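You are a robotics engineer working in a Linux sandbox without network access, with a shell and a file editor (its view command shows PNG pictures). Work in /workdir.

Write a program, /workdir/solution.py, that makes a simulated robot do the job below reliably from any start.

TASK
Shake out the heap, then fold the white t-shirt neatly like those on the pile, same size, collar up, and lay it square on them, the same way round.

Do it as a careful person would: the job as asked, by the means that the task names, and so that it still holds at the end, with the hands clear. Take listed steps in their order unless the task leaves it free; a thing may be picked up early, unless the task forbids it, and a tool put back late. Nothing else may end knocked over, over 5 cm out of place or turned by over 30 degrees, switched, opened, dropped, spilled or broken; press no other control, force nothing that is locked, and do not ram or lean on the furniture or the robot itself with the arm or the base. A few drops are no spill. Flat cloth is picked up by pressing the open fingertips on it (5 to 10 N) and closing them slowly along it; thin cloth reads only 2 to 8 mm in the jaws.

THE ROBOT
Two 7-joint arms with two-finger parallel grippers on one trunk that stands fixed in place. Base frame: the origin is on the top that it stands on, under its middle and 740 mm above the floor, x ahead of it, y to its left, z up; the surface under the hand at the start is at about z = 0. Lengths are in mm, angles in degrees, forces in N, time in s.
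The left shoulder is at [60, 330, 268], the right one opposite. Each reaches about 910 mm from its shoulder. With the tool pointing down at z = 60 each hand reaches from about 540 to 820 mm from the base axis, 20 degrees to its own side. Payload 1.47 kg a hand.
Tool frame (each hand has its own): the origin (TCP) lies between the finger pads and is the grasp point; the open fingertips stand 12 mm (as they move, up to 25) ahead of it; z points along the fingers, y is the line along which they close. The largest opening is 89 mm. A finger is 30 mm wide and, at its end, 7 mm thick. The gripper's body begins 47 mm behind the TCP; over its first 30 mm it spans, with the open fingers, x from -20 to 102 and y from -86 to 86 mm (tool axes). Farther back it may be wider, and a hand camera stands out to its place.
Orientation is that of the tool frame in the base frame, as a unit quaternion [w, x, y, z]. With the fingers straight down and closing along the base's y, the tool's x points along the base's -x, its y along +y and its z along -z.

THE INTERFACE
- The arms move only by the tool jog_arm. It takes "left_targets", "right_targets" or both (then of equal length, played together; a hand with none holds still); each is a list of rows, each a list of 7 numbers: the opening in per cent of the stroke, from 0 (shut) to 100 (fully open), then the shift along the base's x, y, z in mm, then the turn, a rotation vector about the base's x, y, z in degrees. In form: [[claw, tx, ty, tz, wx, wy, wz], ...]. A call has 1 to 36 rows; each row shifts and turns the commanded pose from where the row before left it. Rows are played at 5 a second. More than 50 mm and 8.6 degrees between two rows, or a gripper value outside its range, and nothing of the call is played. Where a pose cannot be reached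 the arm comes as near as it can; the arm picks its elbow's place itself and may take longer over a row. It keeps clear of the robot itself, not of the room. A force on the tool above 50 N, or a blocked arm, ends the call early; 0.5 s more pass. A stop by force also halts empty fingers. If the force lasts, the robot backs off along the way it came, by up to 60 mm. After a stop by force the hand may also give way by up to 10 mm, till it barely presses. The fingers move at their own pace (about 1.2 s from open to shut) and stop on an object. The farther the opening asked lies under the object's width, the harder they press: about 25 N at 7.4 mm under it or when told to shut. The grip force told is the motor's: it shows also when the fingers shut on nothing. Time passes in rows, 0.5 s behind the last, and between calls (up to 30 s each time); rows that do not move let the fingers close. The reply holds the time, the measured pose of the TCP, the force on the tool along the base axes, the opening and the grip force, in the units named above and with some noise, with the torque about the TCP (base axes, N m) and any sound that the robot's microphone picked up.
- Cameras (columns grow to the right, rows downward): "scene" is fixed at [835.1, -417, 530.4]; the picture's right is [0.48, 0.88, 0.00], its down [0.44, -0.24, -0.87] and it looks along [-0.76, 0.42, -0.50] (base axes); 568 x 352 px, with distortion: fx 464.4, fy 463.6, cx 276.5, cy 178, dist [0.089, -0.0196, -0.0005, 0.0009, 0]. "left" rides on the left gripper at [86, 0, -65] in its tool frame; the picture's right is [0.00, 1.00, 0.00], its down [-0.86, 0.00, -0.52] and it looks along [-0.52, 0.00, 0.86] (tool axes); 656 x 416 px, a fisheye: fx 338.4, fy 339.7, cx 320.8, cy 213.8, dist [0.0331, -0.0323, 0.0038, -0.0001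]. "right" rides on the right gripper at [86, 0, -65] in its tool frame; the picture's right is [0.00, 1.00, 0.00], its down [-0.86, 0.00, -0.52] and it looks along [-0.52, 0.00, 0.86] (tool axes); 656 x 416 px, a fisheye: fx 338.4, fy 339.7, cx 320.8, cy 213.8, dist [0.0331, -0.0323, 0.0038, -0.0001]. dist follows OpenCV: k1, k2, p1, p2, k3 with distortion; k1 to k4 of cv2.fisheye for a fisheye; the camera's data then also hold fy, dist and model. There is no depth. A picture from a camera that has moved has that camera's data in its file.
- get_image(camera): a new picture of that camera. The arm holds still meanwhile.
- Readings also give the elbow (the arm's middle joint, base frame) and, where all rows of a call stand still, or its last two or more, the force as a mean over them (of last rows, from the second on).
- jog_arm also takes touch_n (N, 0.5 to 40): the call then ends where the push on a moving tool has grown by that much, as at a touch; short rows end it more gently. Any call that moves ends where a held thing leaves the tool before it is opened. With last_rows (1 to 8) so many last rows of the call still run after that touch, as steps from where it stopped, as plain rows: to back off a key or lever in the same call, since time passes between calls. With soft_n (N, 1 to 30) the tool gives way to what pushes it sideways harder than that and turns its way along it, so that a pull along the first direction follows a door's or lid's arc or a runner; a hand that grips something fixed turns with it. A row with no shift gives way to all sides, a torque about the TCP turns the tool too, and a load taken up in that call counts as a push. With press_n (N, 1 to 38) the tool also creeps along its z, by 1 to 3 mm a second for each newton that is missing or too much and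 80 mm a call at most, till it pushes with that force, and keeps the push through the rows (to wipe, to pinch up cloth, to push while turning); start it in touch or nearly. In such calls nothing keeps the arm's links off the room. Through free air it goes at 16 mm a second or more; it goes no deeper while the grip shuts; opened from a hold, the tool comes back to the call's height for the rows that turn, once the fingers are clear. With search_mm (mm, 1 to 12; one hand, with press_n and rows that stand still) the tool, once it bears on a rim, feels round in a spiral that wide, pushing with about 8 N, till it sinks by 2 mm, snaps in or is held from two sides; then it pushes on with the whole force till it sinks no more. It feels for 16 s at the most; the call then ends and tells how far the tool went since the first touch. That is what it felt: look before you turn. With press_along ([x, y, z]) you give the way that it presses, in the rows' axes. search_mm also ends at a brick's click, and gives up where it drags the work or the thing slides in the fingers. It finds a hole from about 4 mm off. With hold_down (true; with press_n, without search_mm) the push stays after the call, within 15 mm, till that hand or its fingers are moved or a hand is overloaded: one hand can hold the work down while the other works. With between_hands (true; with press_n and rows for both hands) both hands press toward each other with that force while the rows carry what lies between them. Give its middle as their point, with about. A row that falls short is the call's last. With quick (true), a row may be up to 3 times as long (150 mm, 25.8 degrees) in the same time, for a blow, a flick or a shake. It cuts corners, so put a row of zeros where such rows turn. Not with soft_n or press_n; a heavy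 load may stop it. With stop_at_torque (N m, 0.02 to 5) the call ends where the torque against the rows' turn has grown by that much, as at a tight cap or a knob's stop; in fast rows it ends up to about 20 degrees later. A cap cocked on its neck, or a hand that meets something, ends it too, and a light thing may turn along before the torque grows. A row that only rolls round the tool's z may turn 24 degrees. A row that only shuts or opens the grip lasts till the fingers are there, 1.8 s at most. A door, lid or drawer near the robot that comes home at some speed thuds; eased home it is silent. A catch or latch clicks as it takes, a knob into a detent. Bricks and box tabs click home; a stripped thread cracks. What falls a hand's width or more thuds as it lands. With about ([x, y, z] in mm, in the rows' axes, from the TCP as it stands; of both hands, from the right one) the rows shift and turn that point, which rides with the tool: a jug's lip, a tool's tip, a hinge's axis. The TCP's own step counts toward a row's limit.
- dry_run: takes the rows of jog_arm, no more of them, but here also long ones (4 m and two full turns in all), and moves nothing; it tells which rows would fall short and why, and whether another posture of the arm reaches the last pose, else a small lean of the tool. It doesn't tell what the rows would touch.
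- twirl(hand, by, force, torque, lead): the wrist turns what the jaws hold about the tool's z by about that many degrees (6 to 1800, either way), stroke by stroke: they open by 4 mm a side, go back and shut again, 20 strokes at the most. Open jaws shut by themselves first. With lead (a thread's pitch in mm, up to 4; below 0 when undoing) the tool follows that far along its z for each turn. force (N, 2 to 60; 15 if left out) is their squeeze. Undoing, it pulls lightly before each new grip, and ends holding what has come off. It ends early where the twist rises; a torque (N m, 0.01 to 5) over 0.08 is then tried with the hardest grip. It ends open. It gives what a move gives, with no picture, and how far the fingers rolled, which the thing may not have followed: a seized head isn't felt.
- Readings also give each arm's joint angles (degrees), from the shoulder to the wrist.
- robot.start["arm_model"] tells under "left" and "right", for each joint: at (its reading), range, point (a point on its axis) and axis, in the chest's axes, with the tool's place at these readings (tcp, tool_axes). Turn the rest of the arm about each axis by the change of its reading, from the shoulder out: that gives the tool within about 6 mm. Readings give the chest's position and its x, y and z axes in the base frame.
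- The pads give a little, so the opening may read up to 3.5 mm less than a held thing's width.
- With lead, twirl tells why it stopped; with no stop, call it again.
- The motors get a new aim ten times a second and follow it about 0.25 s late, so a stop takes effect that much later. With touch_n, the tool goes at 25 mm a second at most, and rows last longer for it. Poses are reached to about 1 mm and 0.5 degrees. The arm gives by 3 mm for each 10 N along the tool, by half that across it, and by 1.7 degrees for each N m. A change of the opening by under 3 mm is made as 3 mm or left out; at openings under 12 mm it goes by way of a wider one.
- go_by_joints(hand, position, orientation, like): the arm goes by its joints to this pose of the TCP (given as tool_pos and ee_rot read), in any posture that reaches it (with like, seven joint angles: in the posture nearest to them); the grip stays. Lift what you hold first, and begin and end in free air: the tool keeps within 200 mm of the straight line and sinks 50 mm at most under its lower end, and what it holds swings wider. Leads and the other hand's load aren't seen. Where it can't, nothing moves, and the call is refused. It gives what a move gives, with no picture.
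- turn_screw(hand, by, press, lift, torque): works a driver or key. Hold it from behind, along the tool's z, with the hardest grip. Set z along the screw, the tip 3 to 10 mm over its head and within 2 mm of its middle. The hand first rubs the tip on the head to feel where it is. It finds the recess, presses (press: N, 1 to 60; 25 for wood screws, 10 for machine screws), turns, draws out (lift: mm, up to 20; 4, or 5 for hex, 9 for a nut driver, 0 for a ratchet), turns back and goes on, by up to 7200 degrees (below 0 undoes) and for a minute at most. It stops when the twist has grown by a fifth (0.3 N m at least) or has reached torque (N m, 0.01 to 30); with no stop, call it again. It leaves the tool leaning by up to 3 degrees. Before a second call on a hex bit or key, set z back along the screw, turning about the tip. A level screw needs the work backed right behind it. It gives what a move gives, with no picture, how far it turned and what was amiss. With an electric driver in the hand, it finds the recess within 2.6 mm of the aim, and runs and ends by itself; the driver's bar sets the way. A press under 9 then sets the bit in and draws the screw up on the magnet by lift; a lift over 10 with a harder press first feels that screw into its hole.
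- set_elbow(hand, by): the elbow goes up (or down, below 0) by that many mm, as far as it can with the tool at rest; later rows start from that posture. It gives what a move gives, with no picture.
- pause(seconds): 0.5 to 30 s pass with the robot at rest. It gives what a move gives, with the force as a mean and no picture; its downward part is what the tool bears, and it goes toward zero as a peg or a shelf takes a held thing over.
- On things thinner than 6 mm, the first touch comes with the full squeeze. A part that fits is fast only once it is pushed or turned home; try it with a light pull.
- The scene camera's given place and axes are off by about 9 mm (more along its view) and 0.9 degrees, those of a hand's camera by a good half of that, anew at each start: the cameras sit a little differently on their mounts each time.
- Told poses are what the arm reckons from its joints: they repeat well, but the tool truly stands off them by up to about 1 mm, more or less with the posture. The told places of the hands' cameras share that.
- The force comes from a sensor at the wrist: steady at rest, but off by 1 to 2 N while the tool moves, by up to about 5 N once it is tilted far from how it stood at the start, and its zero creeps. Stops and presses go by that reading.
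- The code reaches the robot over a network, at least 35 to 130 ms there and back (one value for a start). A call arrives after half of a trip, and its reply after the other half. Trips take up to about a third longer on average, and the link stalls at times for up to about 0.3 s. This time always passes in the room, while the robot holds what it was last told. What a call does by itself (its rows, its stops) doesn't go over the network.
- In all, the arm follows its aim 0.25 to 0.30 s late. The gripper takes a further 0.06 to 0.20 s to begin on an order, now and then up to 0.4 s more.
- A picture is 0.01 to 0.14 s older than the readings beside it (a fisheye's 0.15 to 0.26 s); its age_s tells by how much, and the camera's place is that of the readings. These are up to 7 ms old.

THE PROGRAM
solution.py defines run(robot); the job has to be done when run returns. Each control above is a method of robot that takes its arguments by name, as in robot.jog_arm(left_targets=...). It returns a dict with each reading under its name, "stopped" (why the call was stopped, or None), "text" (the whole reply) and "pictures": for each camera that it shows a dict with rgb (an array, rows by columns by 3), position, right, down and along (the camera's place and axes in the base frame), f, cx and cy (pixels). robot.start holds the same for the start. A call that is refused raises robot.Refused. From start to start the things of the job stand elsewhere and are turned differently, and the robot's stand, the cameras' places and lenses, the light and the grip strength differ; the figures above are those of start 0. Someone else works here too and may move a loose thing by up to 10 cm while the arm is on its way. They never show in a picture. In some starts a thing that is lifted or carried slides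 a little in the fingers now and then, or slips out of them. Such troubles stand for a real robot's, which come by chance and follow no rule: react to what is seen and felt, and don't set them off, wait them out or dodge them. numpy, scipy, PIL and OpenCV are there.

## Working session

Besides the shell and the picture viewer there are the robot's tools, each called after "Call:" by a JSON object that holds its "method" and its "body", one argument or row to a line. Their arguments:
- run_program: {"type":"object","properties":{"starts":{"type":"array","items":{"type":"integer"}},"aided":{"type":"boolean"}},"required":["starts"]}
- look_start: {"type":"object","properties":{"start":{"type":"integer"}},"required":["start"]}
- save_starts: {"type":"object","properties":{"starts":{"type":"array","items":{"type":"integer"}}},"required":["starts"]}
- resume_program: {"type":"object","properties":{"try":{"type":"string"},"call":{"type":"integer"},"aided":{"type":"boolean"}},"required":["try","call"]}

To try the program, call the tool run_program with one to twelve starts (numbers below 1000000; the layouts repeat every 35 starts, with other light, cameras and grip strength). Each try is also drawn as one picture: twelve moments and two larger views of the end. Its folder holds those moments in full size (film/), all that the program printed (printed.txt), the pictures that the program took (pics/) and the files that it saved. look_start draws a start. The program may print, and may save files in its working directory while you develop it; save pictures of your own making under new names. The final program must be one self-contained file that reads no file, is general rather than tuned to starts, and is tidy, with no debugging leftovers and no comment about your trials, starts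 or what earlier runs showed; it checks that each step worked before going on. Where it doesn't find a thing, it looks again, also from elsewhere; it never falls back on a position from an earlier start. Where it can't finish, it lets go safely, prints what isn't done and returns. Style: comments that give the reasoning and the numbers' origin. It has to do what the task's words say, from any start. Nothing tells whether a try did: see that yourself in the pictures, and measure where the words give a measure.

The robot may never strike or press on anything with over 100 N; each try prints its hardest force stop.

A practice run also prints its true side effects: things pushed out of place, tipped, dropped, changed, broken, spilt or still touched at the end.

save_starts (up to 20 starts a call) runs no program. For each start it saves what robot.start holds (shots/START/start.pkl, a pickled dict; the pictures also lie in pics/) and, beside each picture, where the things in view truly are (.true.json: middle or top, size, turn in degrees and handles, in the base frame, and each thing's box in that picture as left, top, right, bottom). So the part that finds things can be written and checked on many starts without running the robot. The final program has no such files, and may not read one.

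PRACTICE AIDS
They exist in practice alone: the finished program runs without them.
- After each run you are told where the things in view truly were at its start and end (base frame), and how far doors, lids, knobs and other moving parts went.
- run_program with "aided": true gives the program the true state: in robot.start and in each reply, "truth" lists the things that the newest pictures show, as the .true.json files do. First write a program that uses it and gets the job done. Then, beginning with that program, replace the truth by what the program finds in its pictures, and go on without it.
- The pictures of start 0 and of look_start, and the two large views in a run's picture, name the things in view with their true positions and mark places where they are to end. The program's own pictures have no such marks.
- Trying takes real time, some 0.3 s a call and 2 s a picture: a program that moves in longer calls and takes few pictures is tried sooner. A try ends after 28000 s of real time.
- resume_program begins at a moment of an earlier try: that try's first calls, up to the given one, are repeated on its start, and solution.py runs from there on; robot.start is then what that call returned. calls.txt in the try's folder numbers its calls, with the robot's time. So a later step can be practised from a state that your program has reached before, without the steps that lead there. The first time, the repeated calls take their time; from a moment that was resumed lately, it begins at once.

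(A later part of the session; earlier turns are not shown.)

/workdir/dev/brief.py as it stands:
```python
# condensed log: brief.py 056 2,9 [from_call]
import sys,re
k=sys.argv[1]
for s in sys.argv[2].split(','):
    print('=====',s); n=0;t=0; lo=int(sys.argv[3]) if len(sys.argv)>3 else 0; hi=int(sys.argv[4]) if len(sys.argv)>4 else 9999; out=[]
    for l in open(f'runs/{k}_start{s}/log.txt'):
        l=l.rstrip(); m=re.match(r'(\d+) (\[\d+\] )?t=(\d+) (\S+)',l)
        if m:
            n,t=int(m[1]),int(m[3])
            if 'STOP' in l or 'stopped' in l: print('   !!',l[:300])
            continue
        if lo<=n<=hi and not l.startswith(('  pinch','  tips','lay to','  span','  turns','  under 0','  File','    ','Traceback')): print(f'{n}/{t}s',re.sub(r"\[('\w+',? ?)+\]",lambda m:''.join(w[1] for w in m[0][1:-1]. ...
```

```bash
cd /workdir; ls; wc -l src/*.py; cat dev/mk.sh; cat dev/var.py; cat out/t5a.txt | tail -30; cat out/t5b.txt | tail -30
```

```text
__pycache__
dev
old
out
pics
runs
shots
solution.py
src
start0
    53 src/10_base.py
   147 src/20_vision.py
   216 src/30_room.py
   190 src/35_cloth.py
   214 src/40_model.py
   471 src/45_plans.py
   156 src/50_arms.py
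   470 src/70_job.py
    23 src/80_run.py
  1940 total
#!/bin/sh
cd /workdir; cat src/*.py dev/logp.py "$@" > solution.py; python3 -m py_compile solution.py
PATIENCE=330
6 0 D X S H20 f-10 f-13 f-4 R0 C2s OK | sim 262 cpu 125 seats 7 trips 50 worst -4
6 1 D X S H20 f3 f-6 f-5 R-2 C1s OK | sim 251 cpu 69 seats 3 trips 49 worst -6
   tightJ go_by_joints<travel<hold_eye -10 ['-10 l:mast:b+@2/6'] [ 89. -41.  12. 169. -10.  52.  28.] [ 92. -62.  -0. 159. -29.  65.  49.]
6 2 D X S H20 f-2 f-7 f-9 R-13 C3s OK | sim 261 cpu 56 seats 6 trips 49 worst -10
27 0 D X S H230 f8 f-8 f9 R-22 C-22 C4 OK | sim 268 cpu 167 seats 8 trips 51 worst 4
27 1 D X S H230 H230 f0 f-10 f9 R-22 C-22 C3 OK | sim 306 cpu 60 seats 9 trips 56 worst -1
28 0 D X S H20 f-2 f-13 f-4 R-1 C-1 OK | sim 252 cpu 140 seats 4 trips 49 worst 4
   tight pinch<lay<spread 0/7 -24 plan -24 ['-24 l:pile:fin-@0/2'] [[454, 447, 29, 340, 0, 0], [449, 29, 29, 221, 0, 0]] [[-17, 11, 0, 141, 0, 27, 144], [43, 28, 0, 115, 0, 37, 2]]
28 1 D X S H20 f7 f-5 f-3 R-2 C-1 OK | sim 256 cpu 96 seats 3 trips 52 worst -24
30 0 D X S H240 f-7 f4 f-18 R-7 C-8 OK | sim 249 cpu 121 seats 7 trips 48 worst -5
   tight pinch<lay<spread 0/7 -24 plan -24 ['-24 l:pile:fin+@0/2'] [[245, 408, 30, 280, 2, -14], [573, 144, 30, 212, 12, 7]] [[-31, -22, -2, 177, 23, 33, 47], [44, 49, 0, 83, -4, 34, 15]]
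30 1 D X S H240 f13 f-18 f5 R-23 C-23 C1 OK | sim 280 cpu 58 seats 11 trips 55 worst -24
22 1 D X S H270 f-4 f10 f-5 R7 C8 OK | sim 224 cpu 56 seats 4 trips 39 worst -3
22 2 D X S H270 f-8 f12 f-3 R5 C8 OK | sim 225 cpu 28 seats 4 trips 39 worst -3
4 0 D X S H270 f8 f17 f4 R-25 C-22s OK | sim 233 cpu 121 seats 4 trips 41 worst 5
4 1 D X S H270 f-4 f13 f4 R-25 C-20s OK | sim 243 cpu 26 seats 8 trips 45 worst 1
23 0 D X S H240 H240 f12 f13 f4 R-26 C-27s OK | sim 270 cpu 151 seats 9 trips 46 worst 2
23 1 D X S H240 H80 f17 f13 f4 R-32 C-32s OK | sim 270 cpu 36 seats 7 trips 45 worst -7
0 0 D X S H250 H240 f10 f13 f10 R-3 C-3 OK | sim 274 cpu 99 seats 8 trips 47 worst 3
2 0 D X S H260 H100 f14 f12 f9 R2 C0 OK | sim 259 cpu 81 seats 5 trips 45 worst 1
3 0 D X S H250 H250 f12 f12 f8 R-4 C-5 OK | sim 280 cpu 100 seats 9 trips 49 worst 3
5 0 D X S H270 f8 f17 f4 R-3 C-2 OK | sim 231 cpu 101 seats 5 trips 40 worst -5
7 0 D X S H250 H250 f5 f13 f0 R4 C4 OK | sim 277 cpu 92 seats 9 trips 49 worst 2
8 0 D X S H260 H250 f5 f13 f0 R4 C4 OK | sim 269 cpu 79 seats 7 trips 48 worst 2
9 0 D X S H120 H240 f12 f13 f4 R-7 C-7 OK | sim 265 cpu 101 seats 10 trips 43 worst 5
10 0 D X S H290 H290 f1 f12 f6 R6 C4 OK | sim 271 cpu 94 seats 7 trips 47 worst 0
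11 0 D X S H270 H260 f12 f18 f10 R4 C5 OK | sim 270 cpu 96 seats 6 trips 47 worst 4
12 0 D X S H280 H270 f6 f15 f7 R6 C6 OK | sim 262 cpu 78 seats 4 trips 45 worst 6
13 0 D X S H250 H120 f13 f16 f4 R-6 C-6 OK | sim 276 cpu 103 seats 10 trips 45 worst -3
14 0 D X S H270 H250 f5 f13 f0 R4 C4 OK | sim 271 cpu 112 seats 7 trips 48 worst 4
16 0 D X S H270 H80 f14 f0 f7 R2 C2 OK | sim 258 cpu 157 seats 5 trips 47 worst 5
```

Call:
{"method": "run_program", "body": {
  "starts": [41,63,65,57,39,58,54,71,42,49,51,66],
  "aided": true
}}

```text
start 41: the program ran to its end; ended at 833 s after 332 calls; force stops 0; side effects: none; picture: runs/064_start41/film.png
truly, at the start (base frame, mm): white t-shirt middle [131.0, 151.0, 36.0], its own corners (two of the hem, then the upper outer ends) [[92.0, 93.0, 2.0], [103.0, 146.0, 2.0], [206.0, 229.0, 1.0], [167.0, 78.0, 11.0]], the middle of its top edge [164.0, 173.0, 40.0], 16% lying open; folded grey t-shirt middle [330.0, 410.0, 31.0], turned -139.0 degrees; folded black t-shirt middle [319.0, 404.0, 10.0], turned -142.0 degrees
truly, at the end (base frame, mm): white t-shirt middle [341.0, 407.0, 56.0], its own corners (two of the hem, then the upper outer ends) [[474.0, 380.0, 58.0], [387.0, 275.0, 52.0], [285.0, 387.0, 51.0], [395.0, 425.0, 47.0]], the middle of its top edge [386.0, 313.0, 70.0], 24% lying open; folded grey t-shirt middle [326.0, 407.0, 31.0], turned -140.0 degrees
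truly, parts that move: light switch rocker turns from -7 (shut) to 7 (open) degrees: 7 at the start, 7 to 7 on the way, 7 at the end; room door lever turns from 0 (shut) to 40 (open) degrees: -0 at the start, -0 to -0 on the way, -0 at the end
Starting over: an arm would touch something
Not done well: its size is off, something sticks out, it is not square, it does not lie square on the pile

start 63: the program ran to its end; ended at 1158 s after 478 calls; force stops 0; side effects: none; picture: runs/064_start63/film.png
truly, at the start (base frame, mm): white t-shirt middle [131.0, 151.0, 36.0], its own corners (two of the hem, then the upper outer ends) [[92.0, 93.0, 2.0], [103.0, 146.0, 2.0], [206.0, 229.0, 1.0], [167.0, 78.0, 11.0]], the middle of its top edge [164.0, 173.0, 40.0], 16% lying open; folded grey t-shirt middle [343.0, 423.0, 31.0], turned -142.0 degrees; folded black t-shirt middle [331.0, 415.0, 10.0], turned -145.0 degrees; washing basket middle [729.0, 357.0, 45.0], turned 135.0 degrees
truly, at the end (base frame, mm): white t-shirt middle [294.0, 435.0, 54.0], its own corners (two of the hem, then the upper outer ends) [[424.0, 368.0, 40.0], [306.0, 291.0, 48.0], [255.0, 359.0, 54.0], [333.0, 478.0, 50.0]], the middle of its top edge [373.0, 356.0, 60.0], 29% lying open
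truly, parts that move: light switch rocker turns from -7 (shut) to 7 (open) degrees: 7 at the start, 7 to 7 on the way, 7 at the end; room door lever turns from 0 (shut) to 40 (open) degrees: -0 at the start, -0 to -0 on the way, -0 at the end
Starting over: the fingers get no hold of the shirt
Starting over: an arm would touch something
The shirt lies folded on the pile.

start 65: the program ran to its end; ended at 736 s after 271 calls; force stops 0; side effects: none; picture: runs/064_start65/film.png
truly, at the start (base frame, mm): white t-shirt middle [131.0, 151.0, 36.0], its own corners (two of the hem, then the upper outer ends) [[92.0, 93.0, 2.0], [103.0, 146.0, 2.0], [206.0, 229.0, 1.0], [167.0, 78.0, 11.0]], the middle of its top edge [164.0, 173.0, 40.0], 16% lying open; folded grey t-shirt middle [333.0, 437.0, 31.0], turned -135.0 degrees; folded black t-shirt middle [325.0, 432.0, 10.0], turned -138.0 degrees
truly, at the end (base frame, mm): white t-shirt middle [376.0, 93.0, 8.0], its own corners (two of the hem, then the upper outer ends) [[601.0, 185.0, 19.0], [634.0, 105.0, 20.0], [257.0, 84.0, 22.0], [258.0, 115.0, 27.0]], the middle of its top edge [161.0, 22.0, 2.0], 54% lying open
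truly, parts that move: light switch rocker turns from -7 (shut) to 7 (open) degrees: 7 at the start, 7 to 7 on the way, 7 at the end
Not done: the shirt is not folded on the pile (the arms cannot do the next step where the shirt lies).

start 57: the program ran to its end; ended at 691 s after 308 calls; force stops 0; side effects: none; picture: runs/064_start57/film.png
truly, at the start (base frame, mm): white t-shirt middle [318.0, -22.0, 37.0], its own corners (two of the hem, then the upper outer ends) [[398.0, -26.0, 1.0], [318.0, -45.0, 1.0], [300.0, 79.0, 1.0], [376.0, -93.0, 3.0]], the middle of its top edge [234.0, 38.0, 2.0], 16% lying open; folded grey t-shirt middle [341.0, -323.0, 31.0], turned 93.0 degrees; folded black t-shirt middle [341.0, -317.0, 10.0], turned 91.0 degrees
truly, at the end (base frame, mm): white t-shirt middle [341.0, 36.0, 6.0], its own corners (two of the hem, then the upper outer ends) [[518.0, -152.0, 13.0], [191.0, -159.0, 22.0], [154.0, 160.0, 28.0], [502.0, 189.0, 20.0]], the middle of its top edge [329.0, 257.0, 2.0], 82% lying open; folded grey t-shirt middle [341.0, -323.0, 31.0], turned 93.0 degrees; folded black t-shirt middle [341.0, -317.0, 10.0], turned 91.0 degrees; washing basket middle [57.0, -574.0, 45.0], turned 0.0 degrees
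truly, parts that move: light switch rocker turns from -7 (shut) to 7 (open) degrees: 7 at the start, 7 to 7 on the way, 7 at the end
Not done: the shirt is not folded on the pile (the shirt does not come to lie flat).

start 39: the program ran to its end; ended at 663 s after 301 calls; force stops 0; side effects: none; picture: runs/064_start39/film.png
truly, at the start (base frame, mm): white t-shirt middle [336.0, -170.0, 36.0], its own corners (two of the hem, then the upper outer ends) [[349.0, -239.0, 2.0], [319.0, -194.0, 2.0], [334.0, -62.0, 1.0], [413.0, -197.0, 11.0]], the middle of its top edge [343.0, -132.0, 40.0], 16% lying open; folded grey t-shirt middle [367.0, -596.0, 31.0], turned 96.0 degrees; folded black t-shirt middle [364.0, -592.0, 10.0], turned 93.0 degrees
truly, at the end (base frame, mm): white t-shirt middle [462.0, 3.0, 8.0], its own corners (two of the hem, then the upper outer ends) [[532.0, 264.0, 10.0], [339.0, 116.0, 2.0], [461.0, -235.0, 12.0], [267.0, 54.0, 3.0]], the middle of its top edge [417.0, -185.0, 2.0], 52% lying open; folded grey t-shirt middle [367.0, -596.0, 31.0], turned 96.0 degrees; folded black t-shirt middle [364.0, -592.0, 10.0], turned 93.0 degrees
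Not done: the shirt is not folded on the pile (the shirt does not come to lie flat).

start 58: the program ran to its end; ended at 438 s after 198 calls; force stops 0; side effects: none; picture: runs/064_start58/film.png
truly, at the start (base frame, mm): white t-shirt middle [418.0, -122.0, 37.0], its own corners (two of the hem, then the upper outer ends) [[498.0, -126.0, 1.0], [418.0, -145.0, 1.0], [400.0, -21.0, 1.0], [476.0, -193.0, 3.0]], the middle of its top edge [334.0, -62.0, 2.0], 16% lying open; folded grey t-shirt middle [488.0, -553.0, 31.0], turned 85.0 degrees; folded black t-shirt middle [491.0, -541.0, 10.0], turned 83.0 degrees
truly, at the end (base frame, mm): white t-shirt middle [486.0, -546.0, 54.0], its own corners (two of the hem, then the upper outer ends) [[359.0, -590.0, 56.0], [382.0, -480.0, 53.0], [477.0, -562.0, 50.0], [482.0, -525.0, 48.0]], the middle of its top edge [375.0, -535.0, 57.0], 29% lying open; folded grey t-shirt middle [488.0, -553.0, 31.0], turned 85.0 degrees
The shirt lies folded on the pile.

start 54: the program ran to its end; ended at 456 s after 205 calls; force stops 0; side effects: none; picture: runs/064_start54/film.png
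truly, at the start (base frame, mm): white t-shirt middle [415.0, -50.0, 37.0], its own corners (two of the hem, then the upper outer ends) [[401.0, 19.0, 2.0], [431.0, -26.0, 2.0], [416.0, -158.0, 1.0], [337.0, -23.0, 11.0]], the middle of its top edge [407.0, -89.0, 40.0], 16% lying open; folded grey t-shirt middle [454.0, -498.0, 31.0], turned 86.0 degrees; folded black t-shirt middle [457.0, -486.0, 10.0], turned 83.0 degrees
truly, at the end (base frame, mm): white t-shirt middle [469.0, -506.0, 54.0], its own corners (two of the hem, then the upper outer ends) [[337.0, -565.0, 57.0], [364.0, -430.0, 53.0], [401.0, -503.0, 48.0], [479.0, -465.0, 54.0]], the middle of its top edge [355.0, -513.0, 59.0], 27% lying open; folded grey t-shirt middle [454.0, -498.0, 31.0], turned 86.0 degrees
The shirt lies folded on the pile.

start 71: the program ran to its end; ended at 501 s after 223 calls; force stops 0; side effects: none; picture: runs/064_start71/film.png
truly, at the start (base frame, mm): white t-shirt middle [386.0, -70.0, 36.0], its own corners (two of the hem, then the upper outer ends) [[399.0, -139.0, 2.0], [369.0, -94.0, 2.0], [384.0, 38.0, 1.0], [463.0, -97.0, 11.0]], the middle of its top edge [393.0, -32.0, 40.0], 16% lying open; folded grey t-shirt middle [398.0, -379.0, 31.0], turned 90.0 degrees; folded black t-shirt middle [401.0, -370.0, 10.0], turned 87.0 degrees
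truly, at the end (base frame, mm): white t-shirt middle [387.0, -381.0, 55.0], its own corners (two of the hem, then the upper outer ends) [[279.0, -453.0, 49.0], [281.0, -328.0, 43.0], [401.0, -367.0, 66.0], [403.0, -423.0, 50.0]], the middle of its top edge [279.0, -371.0, 54.0], 25% lying open; folded grey t-shirt middle [397.0, -379.0, 31.0], turned 90.0 degrees
Not done well: its size is off, it does not lie square on the pile

start 42: the program ran to its end; ended at 582 s after 263 calls; force stops 0; side effects: none; picture: runs/064_start42/film.png
truly, at the start (base frame, mm): white t-shirt middle [368.0, -22.0, 37.0], its own corners (two of the hem, then the upper outer ends) [[448.0, -26.0, 1.0], [368.0, -45.0, 1.0], [350.0, 79.0, 1.0], [426.0, -93.0, 3.0]], the middle of its top edge [284.0, 38.0, 2.0], 16% lying open
truly, at the end (base frame, mm): white t-shirt middle [398.0, -468.0, 56.0], its own corners (two of the hem, then the upper outer ends) [[271.0, -520.0, 48.0], [312.0, -371.0, 43.0], [397.0, -477.0, 57.0], [409.0, -455.0, 47.0]], the middle of its top edge [277.0, -467.0, 43.0], 29% lying open; folded grey t-shirt middle [382.0, -460.0, 31.0], turned 90.0 degrees
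Not done well: its size is off, something sticks out

start 49: the program ran to its end; ended at 445 s after 194 calls; force stops 0; side effects: none; picture: runs/064_start49/film.png
truly, at the start (base frame, mm): white t-shirt middle [386.0, -70.0, 36.0], its own corners (two of the hem, then the upper outer ends) [[399.0, -139.0, 2.0], [369.0, -94.0, 2.0], [384.0, 38.0, 1.0], [463.0, -97.0, 11.0]], the middle of its top edge [393.0, -32.0, 40.0], 16% lying open; folded grey t-shirt middle [376.0, -426.0, 31.0], turned 78.0 degrees; folded black t-shirt middle [380.0, -414.0, 10.0], turned 76.0 degrees
truly, at the end (base frame, mm): white t-shirt middle [385.0, -435.0, 54.0], its own corners (two of the hem, then the upper outer ends) [[248.0, -470.0, 50.0], [287.0, -363.0, 53.0], [386.0, -382.0, 52.0], [392.0, -500.0, 50.0]], the middle of its top edge [286.0, -392.0, 52.0], 27% lying open; folded grey t-shirt middle [376.0, -427.0, 31.0], turned 78.0 degrees
Not done well: something sticks out

start 51: the program ran to its end; ended at 370 s after 157 calls; force stops 0; side effects: none; picture: runs/064_start51/film.png
truly, at the start (base frame, mm): white t-shirt middle [386.0, -70.0, 36.0], its own corners (two of the hem, then the upper outer ends) [[399.0, -139.0, 2.0], [369.0, -94.0, 2.0], [384.0, 38.0, 1.0], [463.0, -97.0, 11.0]], the middle of its top edge [393.0, -32.0, 40.0], 16% lying open; folded grey t-shirt middle [395.0, -410.0, 31.0], turned 69.0 degrees; folded black t-shirt middle [400.0, -405.0, 10.0], turned 66.0 degrees
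truly, at the end (base frame, mm): white t-shirt middle [403.0, -409.0, 54.0], its own corners (two of the hem, then the upper outer ends) [[258.0, -417.0, 43.0], [318.0, -320.0, 55.0], [395.0, -439.0, 62.0], [429.0, -368.0, 50.0]], the middle of its top edge [293.0, -363.0, 51.0], 27% lying open; folded grey t-shirt middle [395.0, -410.0, 31.0], turned 69.0 degrees
The shirt lies folded on the pile.

start 66: the program ran to its end; ended at 968 s after 440 calls; force stops 1, the hardest at 50 N; side effects: none; picture: runs/064_start66/film.png
truly, at the start (base frame, mm): white t-shirt middle [418.0, -122.0, 37.0], its own corners (two of the hem, then the upper outer ends) [[498.0, -126.0, 1.0], [418.0, -145.0, 1.0], [400.0, -21.0, 1.0], [476.0, -193.0, 3.0]], the middle of its top edge [334.0, -62.0, 2.0], 16% lying open; folded grey t-shirt middle [483.0, -449.0, 31.0], turned 103.0 degrees; folded black t-shirt middle [480.0, -447.0, 10.0], turned 100.0 degrees
truly, at the end (base frame, mm): white t-shirt middle [475.0, -445.0, 56.0], its own corners (two of the hem, then the upper outer ends) [[362.0, -510.0, 51.0], [349.0, -414.0, 45.0], [494.0, -492.0, 60.0], [484.0, -472.0, 51.0]], the middle of its top edge [376.0, -459.0, 68.0], 24% lying open; folded grey t-shirt middle [469.0, -453.0, 31.0], turned 101.0 degrees
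Starting over: a move ended early (stopped in row 1 (left hand): the force on the tool passed its limit at 50 N (the readings are from after the stop); the commanded pose is now the measured one)
Not done well: its size is off, something sticks out, it does not lie square on the pile
```

```bash
cd /workdir; python3 dev/brief.py 064 41,63,65,57,39,58,54,71,42,49,51,66 | cut -c1-260
```

```text
===== 41
13/21s calib 4 4 [-3.7, 0.2, -3.8, 0.1, -0.0, 0.1, -5.5] 0.94
19/28s surveyed [329,404] -48.68 201.0 222.0 err [-1,-6] 0.32 walls [(-45, 523), (180, 320)]
22/33s state 0.39 []
38/70s state 0.65 d
52/103s state 0.68 dd
66/142s state 0.59 ddd
82/202s state 0.68 ddds
94/248s TROUBLE ", line 1790, in unfold
94/248s <run_path>.Trouble: an arm would touch something
94/248s 
103/264s state 0.56 []
117/296s state 0.55 d
131/331s state 0.58 dd
145/364s state 0.61 ddd
165/438s state 0.64 ddds
183/485s state 0.95 dddss
183/485s    flat? 118.48 131.35 388.06
183/485s hem [509,81] 143.58 face_up None ink 0 direct True 11
203/556s state 0.98 dddssh
203/556s    flat? 3.86 6.37 484.09
203/556s   ease -17.43 best -9.06
207/561s flap 1 [209,335,165,19] 99.5
224/596s one flap: stray 8.0 neck 4.77 other side [155,164]
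224/596s flap -1 [196,384,148,20] 97.11
237/626s strip [197,196,198,199,191,193,189,186,186] neck 0.3 len 481.72
238/629s REFUSED go_by_joints gt it found no way there; nothing moved
254/661s   folded [250,27] -156.45 206.0 246.0 ends [130,134] out 10.9 fill 0.94 ink 0  widths [199,198,201,205,206,208,207,206,207]
272/702s   folded [305,47] 24.07 210.0 219.0 ends [109,117] out 7.88 fill 0.89 ink 385 [-13,-28] widths [194,196,202,208,211,212,218,220,181]
274/705s stack 1.45 1.45
288/736s   folded [316,54] 21.51 204.0 214.0 ends [106,108] out 6.92 fill 0.9 ink 353 [-13,-24] widths [188,196,195,202,203,206,212,216,164]
290/740s stack 0.11 0.11
304/774s   under 308
304/774s   folded [338,385] -53.66 192.0 201.0 ends [90,102] out 17.31 fill 0.8 ink 411 [-9,-27] widths [138,190,200,199,205,191,209,198,85]
304/774s   off [0,3,13,-39] turn -4.93 [-3,25]
317/802s   under 8
317/802s   folded [337,401] -49.64 199.0 200.0 ends [92,110] out 19.14 fill 0.72 ink 373 [-12,-27] widths [130,193,198,197,205,208,155,203,132]
317/802s   off [13,-10,13,-21] turn -0.91 [7,14]
331/833s   under 108
331/833s   folded [346,397] -55.76 203.0 196.0 ends [78,108] out 26.08 fill 0.73 ink 312 [-15,-28] widths [120,200,201,194,207,206,215,200,82]
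331/833s   off [14,-9,23,-34] turn -7.03 [11,23]
===== 63
13/21s calib 4 4 [0.2, 2.4, -6.5, 0.1, 0.2, 0.3, -2.1] 0.72
19/28s surveyed [340,420] -51.46 200.0 223.0 err [-3,-3] 0.54 walls [(-45, 525), (180, 320)]
22/32s state 0.4 []
36/63s state 0.58 d
53/121s state 0.93 ds
53/121s    flat? 83.61 92.08 388.48
53/121s hem [145,106] 339.77 face_up None ink 0 direct True 16
71/189s state 0.99 dsh
71/189s    flat? 3.7 5.88 486.12
71/189s   ease -26.49 best -8.56
72/189s flap 1 [220,382,167,23] 99.0
85/215s one flap: stray 9.0 neck 1.0 other side [166,167]
85/215s flap -1 [206,384,160,22] 98.5
101/241s strip [192,198,203,202,199,195,189,189,186] neck -5.77 len 484.08
117/276s   folded [444,121] 51.27 200.0 238.0 ends [122,122] out 6.18 fill 0.96 ink 0  widths [197,197,199,201,201,203,199,199,200]
135/312s   folded [450,143] 232.92 196.0 234.0 ends [119,114] out 11.1 fill 0.91 ink 376 [-8,-21] widths [194,196,196,196,194,202,198,198,192]
137/315s stack None -26.49
151/344s   folded [446,137] 234.0 197.0 235.0 ends [113,117] out 9.01 fill 0.91 ink 283 [-8,-15] widths [194,194,194,197,199,201,196,192,169]
153/347s stack None -42.14
167/379s   folded [447,137] 232.77 197.0 235.0 ends [109,114] out 9.48 fill 0.91 ink 353 [-6,-15] widths [194,198,198,197,198,201,195,191,165]
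169/383s stack None -26.49
186/418s   folded [218,79] 304.63 230.0 194.0 ends [88,111] out 24.03 fill 0.81 ink 378 [-19,0] widths [94,194,208,214,232,234,230,213,147]
188/421s stack -0.57 -0.57
197/440s TROUBLE Traceback (most recent call last):
197/440s <run_path>.Trouble: the fingers get no hold of the shirt
197/440s 
205/451s state 0.47 []
219/482s state 0.54 d
233/514s state 0.58 dd
250/573s state 0.79 dds
260/623s TROUBLE ", line 1790, in unfold
260/623s <run_path>.Trouble: an arm would touch something
260/623s 
270/640s state 0.6 []
284/674s state 0.61 d
301/730s state 0.65 ds
320/797s state 0.88 dss
320/797s    flat? 153.11 170.36 421.21
320/797s hem [315,68] 55.84 face_up None ink 226 direct True 16
337/837s state 0.88 dssh
337/837s    flat? 65.52 68.81 450.73
337/837s hem [538,-83] 120.58 face_up None ink 0 direct True 16
357/909s state 0.97 dsshh
357/909s    flat? 19.82 22.63 472.84
357/909s hem [113,-35] 24.04 face_up None ink 346 direct True 16
379/950s state 0.98 dsshhh
379/950s    flat? 9.07 11.31 487.68
379/950s   ease -28.72 best -14.86
381/954s flap 1 [186,385,165,26] 99.0
396/980s one flap: stray 12.0 neck 5.53 other side [166,166]
396/980s flap -1 [195,376,153,17] 96.24
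410/1010s strip [205,206,204,204,202,198,193,192,189] neck 0.76 len 482.68
424/1037s strip [207,209,209,207,203,200,195,195,192] neck 0.82 len 477.55
441/1076s   folded [273,29] -158.12 209.0 236.0 ends [127,131] out 13.2 fill 0.91 ink 0  widths [208,208,209,209,210,209,207,204,212]
459/1115s   folded [245,23] 22.4 215.0 234.0 ends [129,100] out 13.31 fill 0.89 ink 362 [16,-34] widths [204,204,204,213,217,216,218,209,187]
461/1118s stack -21.91 -21.91
478/1158s   folded [293,432] -53.66 219.0 220.0 ends [124,109] out 14.21 fill 0.87 ink 402 [14,-25] widths [209,210,212,215,218,222,222,222,202]
478/1158s   off [5,9,0,1] turn -2.07 [0,-7]
===== 65
13/20s calib 5 4 [3.3, 5.5, -8.4, -0.2, -0.3, 0.0, -2.2] 1.37
17/25s surveyed [334,434] -45.3 201.0 225.0 err [1,-3] -0.3 walls [(-45, 522), (180, 320)]
20/29s state 0.39 []
34/61s state 0.67 d
53/121s state 0.92 ds
53/121s    flat? 99.03 107.62 427.82
53/121s hem [434,207] 109.45 face_up None ink 0 direct True 18
71/194s state 0.83 dsh
92/253s state 0.64 dshs
110/318s state 0.92 dshss
110/318s    flat? 98.28 111.26 444.91
110/318s hem [411,197] 96.47 face_up None ink 20 direct True 18
125/356s state 0.84 dshssh
145/425s state 0.69 dshsshs
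159/456s state 0.6 dshsshsd
179/519s state 0.74 dshsshsds
197/584s state 0.95 dshsshsdss
197/584s    flat? 133.03 140.24 349.1
197/584s hem [205,333] 11.15 face_up None ink 0 direct True 18
   !! 204 [3298] t=598 pinch<lay L[176,486,28,126,8,-11] w1.7 F[0,0,-1] e17 R[239,186,28,281,0,1] w2.3 F[-1,0,2] e6 stopped in row 1 (left hand): the held thing left the tool; the commanded pose is now the measured one
219/630s state 0.98 dshsshsdssh
219/630s    flat? 4.36 7.88 486.77
219/630s hem [233,-179] 46.7 face_up True ink 389 direct True 18
239/669s state 0.97 dshsshsdsshh
239/669s    flat? 5.8 16.1 489.51
239/669s   ease -50.18 best -21.66
240/669s flap 1 [234,361,163,18] 99.5
255/704s one flap: stray 7.0 neck 1.5 other side [157,174]
255/704s flap -1 [165,335,158,27] 98.75
270/734s strip [199,201,200,200,199,198,195,201,206] neck 1.51 len 488.12
270/734s STOP Traceback (most recent call last):
270/734s <run_path>.GiveUp: the arms cannot do the next step where the shirt lies
270/734s 
===== 57
13/22s calib 4 4 [3.1, 1.8, 3.6, 0.0, -0.7, -0.0, -5.9] 1.38
17/27s surveyed [343,-318] 183.45 200.0 222.0 err [2,5] 0.45 walls [(180, 222), (180, 234)]
18/27s state 0.41 []
36/66s state 0.55 d
57/108s state 0.98 ds
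57/108s    flat? 97.23 108.75 380.58
57/108s hem [201,-24] 1.82 face_up None ink 364 direct True 6
75/176s state 0.99 dsh
75/176s    flat? 2.6 3.19 481.97
75/176s hem [354,-173] 89.1 face_up True ink 394 direct True 6
93/220s state 0.99 dshh
93/220s    flat? 27.72 30.81 459.26
93/220s hem [346,-178] 92.92 face_up False ink 0 direct True 6
110/256s state 0.98 dshhh
110/256s    flat? 3.9 9.34 487.58
110/256s   ease -inf best -2.07
110/256s hem [351,-205] 90.93 face_up False ink 0 direct True 6
127/292s state 0.99 dshhhh
127/292s    flat? 8.25 11.65 479.43
127/292s   ease -54.26 best -2.07
143/329s state 0.74 dshhhhs
157/362s state 0.62 dshhhhsd
180/408s state 0.59 dshhhhsds
201/454s state 0.74 dshhhhsdss
221/497s state 0.6 dshhhhsdsss
235/531s state 0.63 dshhhhsdsssd
253/569s state 0.63 dshhhhsdsssds
274/614s state 0.97 dshhhhsdsssdss
274/614s    flat? 124.0 135.7 368.39
274/614s hem [212,1] 7.18 face_up None ink 0 direct True 6
292/653s state 0.98 dshhhhsdsssdssh
292/653s    flat? 3.02 9.62 484.98
292/653s hem [356,-180] 89.35 face_up True ink 397 direct True 6
306/688s STOP Traceback (most recent call last):
306/688s <run_path>.GiveUp: the shirt does not come to lie flat
306/688s 
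===== 39
13/21s calib 4 4 [-1.9, 3.6, 5.8, -0.1, 0.1, -0.2, -6.7] 0.9
17/26s surveyed [372,-590] 184.5 200.0 222.0 err [5,6] -1.5 walls [(180, 221), (180, 232)]
18/26s state 0.42 []
32/60s state 0.55 d
50/95s state 0.64 ds
70/140s state 0.97 dss
70/140s    flat? 133.39 138.83 340.36
70/140s hem [237,48] 2.59 face_up None ink 0 direct True 23
89/210s state 0.99 dssh
89/210s    flat? 4.5 5.47 481.43
89/210s hem [286,-225] 79.63 face_up True ink 397 direct True 23
90/213s REFUSED go_by_joints gt it found no way there; nothing moved
91/216s REFUSED go_by_joints gt it found no way there; nothing moved
115/269s state 0.99 dsshh
115/269s    flat? 33.02 34.04 448.74
115/269s hem [287,-227] 81.81 face_up False ink 0 direct True 23
132/308s state 0.98 dsshhh
132/308s    flat? 26.4 28.27 456.0
132/308s hem [326,-218] 86.3 face_up False ink 0 direct True 23
149/346s state 0.99 dsshhhh
149/346s    flat? 27.35 30.02 453.6
163/380s state 0.61 dsshhhhd
177/411s state 0.64 dsshhhhdd
195/446s state 0.59 dsshhhhdds
217/490s state 0.84 dsshhhhddss
239/534s state 0.6 dsshhhhddsss
253/565s state 0.57 dsshhhhddsssd
267/595s state 0.63 dsshhhhddsssdd
281/628s state 0.62 dsshhhhddsssddd
297/661s STOP Traceback (most recent call last):
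297/661s <run_path>.GiveUp: the shirt does not come to lie flat
297/661s 
===== 58
13/23s calib 5 4 [-7.7, 1.2, -9.1, -1.0, 0.2, -0.3, -2.4] 1.94
17/29s surveyed [489,-553] 174.1 202.0 224.0 err [1,0] -0.9 walls [(179, 129), (180, 140)]
18/29s state 0.41 []
32/62s state 0.63 d
52/102s state 0.84 ds
70/143s state 0.65 dss
90/188s state 0.98 dsss
90/188s    flat? 146.88 155.68 339.64
90/188s hem [494,-103] 193.44 face_up None ink 0 direct True 24
108/255s state 0.98 dsssh
108/255s    flat? 3.03 8.97 487.53
108/255s   ease -27.06 best -16.93
109/255s flap 1 [205,374,161,21] 100.0
122/284s one flap: stray 11.0 neck -7.29 other side [166,175]
122/284s flap -1 [207,385,159,15] 103.64
137/312s strip [202,206,208,210,212,210,208,209,208] neck -5.95 len 488.86
149/335s strip [199,207,210,212,215,213,211,210,208] neck -7.77 len 484.44
162/361s   folded [405,79] 63.59 209.0 222.0 ends [117,123] out 20.6 fill 0.9 ink 0  widths [207,210,210,208,211,209,208,198,191]
177/393s   folded [451,175] 239.67 210.0 237.0 ends [113,114] out 11.55 fill 0.89 ink 351 [5,-27] widths [201,205,199,205,212,211,210,213,219]
179/397s stack -23.4 -23.4
198/438s   folded [480,-550] 176.84 223.0 223.0 ends [116,114] out 12.36 fill 0.91 ink 395 [2,-21] widths [223,225,221,225,230,221,216,213,207]
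198/438s   off [3,14,11,-16] turn 1.06 [-3,8]
===== 54
13/22s calib 5 4 [-3.5, 1.9, -2.0, 0.0, -0.1, 0.0, -0.5] 1.57
17/26s surveyed [457,-497] 175.1 201.0 226.0 err [3,1] -0.9 walls [(-180, 125), (180, 136)]
18/26s state 0.39 []
29/49s state 0.4 []
43/81s state 0.66 d
57/116s state 0.66 dd
74/155s state 0.57 dds
90/194s state 0.92 ddss
90/194s    flat? 100.4 114.43 410.07
90/194s hem [554,67] 160.13 face_up None ink 0 direct True 24
109/259s state 0.98 ddssh
109/259s    flat? 9.55 13.29 485.12
109/259s hem [226,245] 301.74 face_up True ink 335 direct True 24
127/296s state 1.0 ddsshh
127/296s    flat? 10.27 11.63 494.2
127/296s   ease -10.12 best 0.02
128/296s flap 1 [197,369,172,20] 99.5
141/323s one flap: stray 10.0 neck -7.34 other side [164,173]
141/323s flap -1 [253,354,160,18] 103.17
154/352s strip [202,208,206,205,205,202,200,202,208] neck -18.35 len 485.48
170/380s   folded [394,138] 75.02 210.0 226.0 ends [123,138] out 27.04 fill 0.89 ink 0  widths [206,208,206,208,211,210,210,214,204]
187/414s   folded [429,247] 258.24 214.0 229.0 ends [118,107] out 12.49 fill 0.89 ink 334 [6,-23] widths [204,202,203,207,213,215,219,221,207]
189/417s stack -8.36 -8.36
205/456s   folded [465,-508] 174.44 212.0 225.0 ends [123,113] out 12.48 fill 0.92 ink 386 [5,-19] widths [207,208,205,208,212,212,212,212,209]
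205/456s   off [11,-6,-4,5] turn -2.2 [10,-11]
===== 71
13/22s calib 4 4 [-1.4, 4.3, 4.4, 0.2, -0.5, -0.3, 1.2] 1.07
17/28s surveyed [398,-380] 179.93 203.0 225.0 err [0,-1] -0.07 walls [(-180, 176), (180, 188)]
18/28s state 0.43 []
32/63s state 0.58 d
50/98s state 0.74 ds
71/141s state 0.99 dss
71/141s    flat? 131.27 139.57 346.55
71/141s hem [464,35] 160.75 face_up None ink 127 direct True 24
89/208s state 0.97 dssh
89/208s    flat? 10.14 11.43 488.97
89/208s hem [398,-191] 97.33 face_up True ink 406 direct True 24
107/248s state 0.99 dsshh
107/248s    flat? 13.09 13.53 495.56
107/248s hem [414,302] 260.95 face_up False ink 0 direct True 24
123/284s state 0.99 dsshhh
123/284s    flat? 6.08 9.4 489.01
123/284s   ease 1.74 best 14.51
124/284s flap 1 [205,385,171,11] 100.5
137/311s one flap: stray 5.0 neck 3.41 other side [174,178]
137/311s flap -1 [188,352,171,19] 98.8
150/336s strip [188,197,203,205,207,207,204,208,206] neck 6.27 len 488.57
163/362s   folded [356,-86] -93.99 215.0 249.0 ends [125,127] out 5.59 fill 0.95 ink 0  widths [216,215,215,214,216,213,213,208,206]
177/394s   folded [354,-118] 83.87 210.0 218.0 ends [103,111] out 12.72 fill 0.89 ink 423 [-8,-27] widths [208,206,206,209,210,212,211,214,198]
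179/397s stack 6.89 6.89
195/434s   folded [386,-383] 176.73 211.0 200.0 ends [102,115] out 19.42 fill 0.88 ink 430 [-7,-20] widths [123,219,213,212,211,210,209,210,199]
195/434s   off [14,1,8,-33] turn -3.96 [5,14]
209/467s   folded [373,-379] 179.0 212.0 208.0 ends [101,111] out 10.53 fill 0.9 ink 408 [-5,-24] widths [199,219,216,213,212,209,207,202,190]
209/467s   off [8,1,18,-42] turn -1.68 [0,26]
223/501s   folded [381,-380] 178.15 217.0 206.0 ends [96,108] out 14.12 fill 0.85 ink 416 [-6,-23] widths [190,226,223,221,217,211,207,207,143]
223/501s   off [12,2,12,-34] turn -2.54 [1,18]
===== 42
13/22s calib 4 4 [2.7, 1.4, 4.2, -0.4, 0.3, 0.4, -2.4] 1.06
17/26s surveyed [384,-459] 178.53 201.0 223.0 err [2,1] -1.47 walls [(180, 174), (180, 186)]
18/26s state 0.42 []
32/60s state 0.55 d
48/94s state 0.6 dd
66/130s state 0.72 dds
82/168s state 0.71 ddss
100/206s state 0.66 ddsss
114/236s state 0.6 ddsssd
134/277s state 0.62 ddsssds
150/311s state 0.97 ddsssdss
150/311s    flat? 99.88 109.2 387.85
150/311s hem [536,73] 170.12 face_up None ink 0 direct True 24
168/377s state 0.97 ddsssdssh
168/377s    flat? 9.84 14.01 493.24
168/377s   ease 2.61 best 12.79
169/377s flap 1 [206,383,162,26] 99.5
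182/405s one flap: stray 10.0 neck -15.74 other side [163,175]
182/405s flap -1 [247,344,159,20] 107.37
195/432s strip [216,218,217,215,217,217,212,212,208] neck -13.65 len 491.44
207/457s strip [215,222,222,222,222,221,215,213,209] neck -11.02 len 488.58
219/482s strip [214,225,224,222,223,223,214,211,210] neck -9.31 len 485.9
233/511s   folded [383,104] 92.85 223.0 220.0 ends [111,131] out 20.73 fill 0.87 ink 0  widths [218,223,226,226,223,213,213,221,221]
247/543s   folded [370,205] 268.9 219.0 240.0 ends [107,111] out 10.66 fill 0.88 ink 325 [4,-27] widths [219,221,221,219,217,217,219,225,184]
249/546s stack 4.88 4.88
263/582s   folded [398,-468] 174.9 226.0 213.0 ends [122,118] out 25.33 fill 0.86 ink 382 [7,-5] widths [184,224,226,229,226,225,222,221,200]
263/582s   off [20,6,1,5] turn -5.42 [9,-13]
===== 49
13/23s calib 4 4 [-0.3, -0.7, 3.9, 0.5, -0.4, -0.0, -6.3] 1.01
17/27s surveyed [382,-424] 168.51 201.0 224.0 err [6,2] 0.51 walls [(-179, 168), (180, 182)]
18/27s state 0.42 []
32/61s state 0.56 d
48/99s state 0.62 ds
66/140s state 0.99 dss
66/140s    flat? 113.35 122.96 383.82
66/140s hem [509,138] 166.41 face_up None ink 6 direct True 24
84/209s state 0.97 dssh
84/209s    flat? 10.51 14.35 470.56
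84/209s hem [411,288] 264.35 face_up True ink 393 direct True 24
103/247s state 0.95 dsshh
103/247s    flat? 15.52 19.63 469.29
103/247s hem [315,-251] 76.87 face_up False ink 0 direct True 24
120/287s state 0.96 dsshhh
120/287s    flat? 10.68 11.73 471.05
120/287s   ease 4.82 best 13.03
121/287s flap 1 [208,358,163,13] 99.5
134/314s one flap: stray 8.0 neck 6.32 other side [163,170]
134/314s flap -1 [196,335,159,30] 96.34
147/340s strip [194,198,200,198,199,197,193,196,198] neck -6.8 len 481.8
163/372s   folded [390,124] 81.31 203.0 221.0 ends [132,123] out 26.55 fill 0.89 ink 0  widths [204,201,204,203,203,203,202,201,201]
178/404s   folded [377,86] 262.88 209.0 219.0 ends [104,113] out 11.54 fill 0.89 ink 383 [-2,-26] widths [196,195,199,205,209,213,217,219,188]
180/408s stack 5.49 5.49
194/444s   folded [389,-432] 167.27 206.0 210.0 ends [123,111] out 17.68 fill 0.88 ink 424 [-1,-19] widths [202,205,206,204,204,216,218,219,220]
194/444s   off [14,2,-2,-1] turn -1.96 [5,-8]
===== 51
13/23s calib 5 4 [-1.0, 3.6, -5.8, 0.8, 0.7, -0.7, -5.7] 1.52
17/30s surveyed [392,-405] 158.3 200.0 222.0 err [-3,5] -0.7 walls [(178, 172), (-179, 176), (180, 184)]
18/30s state 0.43 []
32/60s state 0.58 d
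52/101s state 0.67 ds
69/141s state 0.97 dss
69/141s    flat? 129.65 137.2 340.65
69/141s hem [469,7] 160.95 face_up None ink 0 direct True 24
88/213s state 0.98 dssh
88/213s    flat? 5.83 15.01 486.35
88/213s   ease -7.19 best 13.69
89/213s flap 1 [244,355,168,33] 99.0
102/243s one flap: stray 4.0 neck -0.33 other side [162,172]
102/243s flap -1 [254,345,153,18] 99.16
115/273s strip [197,199,194,192,187,185,182,182,183] neck -13.21 len 482.39
128/301s   folded [382,130] 82.64 198.0 218.0 ends [130,131] out 33.6 fill 0.85 ink 0  widths [185,189,193,196,199,201,201,198,202]
142/334s   folded [376,93] 264.02 194.0 231.0 ends [119,113] out 9.79 fill 0.89 ink 364 [7,-33] widths [182,182,184,190,194,198,200,200,201]
144/337s stack -0.8 -0.8
157/370s   folded [395,-409] 157.21 196.0 225.0 ends [118,106] out 13.19 fill 0.88 ink 425 [8,-29] widths [186,194,195,194,194,199,200,201,197]
157/370s   off [-3,1,10,-3] turn -1.85 [-2,2]
===== 66
13/22s calib 4 4 [-0.9, 0.0, -3.2, 0.2, -0.2, 0.2, -10.5] 1.05
17/26s surveyed [480,-441] 191.76 199.0 220.0 err [-3,8] -1.24 walls [(180, 124), (180, 136)]
18/26s state 0.41 []
32/57s state 0.55 d
50/94s state 0.99 ds
50/94s    flat? 145.34 154.24 332.08
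50/94s hem [479,-3] 158.17 face_up None ink 158 direct True 24
69/166s state 0.98 dsh
69/166s    flat? 5.89 11.66 478.6
69/166s hem [277,-225] 68.74 face_up True ink 352 direct True 24
89/214s state 0.99 dshh
89/214s    flat? 2.63 5.63 487.53
89/214s   ease 0.98 best 12.19
90/214s flap 1 [201,376,169,22] 98.5
103/241s one flap: stray 6.0 neck 14.9 other side [169,167]
103/241s flap -1 [199,378,163,28] 91.05
116/266s strip [174,179,182,183,181,179,177,176,179] neck 1.18 len 485.39
132/297s   folded [435,101] 57.37 184.0 239.0 ends [119,123] out 6.18 fill 0.95 ink 0  widths [186,185,185,184,184,182,180,179,176]
147/326s   folded [446,121] 234.0 180.0 228.0 ends [119,123] out 11.13 fill 0.92 ink 345 [1,-20] widths [179,175,175,178,181,183,183,181,170]
149/330s stack -8.4 -8.4
161/353s   folded [443,112] 231.55 181.0 223.0 ends [112,111] out 11.64 fill 0.92 ink 331 [3,-17] widths [180,180,180,181,182,182,180,173,167]
163/356s stack -9.1 -9.1
177/388s   folded [474,-444] -170.04 192.0 197.0 ends [107,100] out 14.42 fill 0.8 ink 429 [9,-11] widths [130,189,200,202,192,188,182,162,147]
177/388s   off [-1,1,8,-27] turn -3.37 [-3,11]
192/419s   folded [464,-447] -170.91 194.0 202.0 ends [104,104] out 12.06 fill 0.82 ink 411 [11,-6] widths [113,187,198,199,197,189,180,169,145]
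192/419s   off [1,1,14,-37] turn -4.24 [-3,21]
   !! 200 [2971] t=436 pinch<handle L[378,-382,69,99,8,-14] w11.2 F[1,-1,3] e2 R[402,-539,75,99,5,1] w20.1 F[1,1,5] e1 stopped in row 1 (left hand): the force on the tool passed its limit at 50 N (the readings are from after the stop); the commanded pose is no
200/436s TROUBLE ^^^^^^^^^^^^^^
200/436s <run_path>.Trouble: a move ended early (stopped in row 1 (left hand): the force on the tool passed its limit at 50 N (the readings are from after the stop); the commanded
200/436s 
208/450s state 0.51 []
218/471s state 0.51 []
230/493s state 0.51 []
246/526s state 0.46 d
260/563s state 0.62 dd
278/607s state 0.65 dds
294/644s state 0.98 ddss
294/644s    flat? 136.79 144.91 336.25
294/644s hem [515,50] 167.3 face_up None ink 71 direct True 24
313/686s state 0.99 ddssh
313/686s    flat? 4.63 7.26 482.8
313/686s hem [282,-233] 69.35 face_up True ink 358 direct True 24
334/734s state 0.99 ddsshh
334/734s    flat? 1.93 4.52 483.53
334/734s   ease 2.11 best 12.19
335/734s flap 1 [236,335,168,20] 97.5
348/767s one flap: stray 6.0 neck -0.61 other side [173,177]
348/767s flap -1 [206,376,165,18] 97.8
365/796s strip [185,187,189,189,189,187,184,184,181] neck -3.72 len 487.39
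381/828s   folded [459,103] 62.2 192.0 246.0 ends [128,128] out 10.6 fill 0.94 ink 0  widths [193,192,192,191,194,193,192,194,187]
396/863s   folded [469,133] 239.06 186.0 211.0 ends [111,105] out 11.12 fill 0.86 ink 375 [5,-29] widths [180,183,176,180,186,190,195,206,156]
398/867s stack -3.97 -3.97
411/901s   folded [462,-443] 192.96 181.0 203.0 ends [109,102] out 11.39 fill 0.85 ink 392 [8,-28] widths [136,190,180,181,176,183,184,193,139]
411/901s   off [-9,2,25,-38] turn 3.02 [-7,33]
426/937s   under 4
426/937s   folded [455,-445] 192.84 180.0 203.0 ends [105,103] out 18.16 fill 0.81 ink 400 [6,-28] widths [185,189,184,177,180,180,176,188,161]
426/937s   off [-9,2,40,-52] turn 2.9 [-6,41]
440/968s   under 4
440/968s   folded [471,-441] 195.42 181.0 200.0 ends [111,105] out 20.95 fill 0.85 ink 430 [3,-23] widths [165,192,183,181,179,186,171,181,176]
440/968s   off [-4,6,23,-33] turn 5.48 [-7,24]
```

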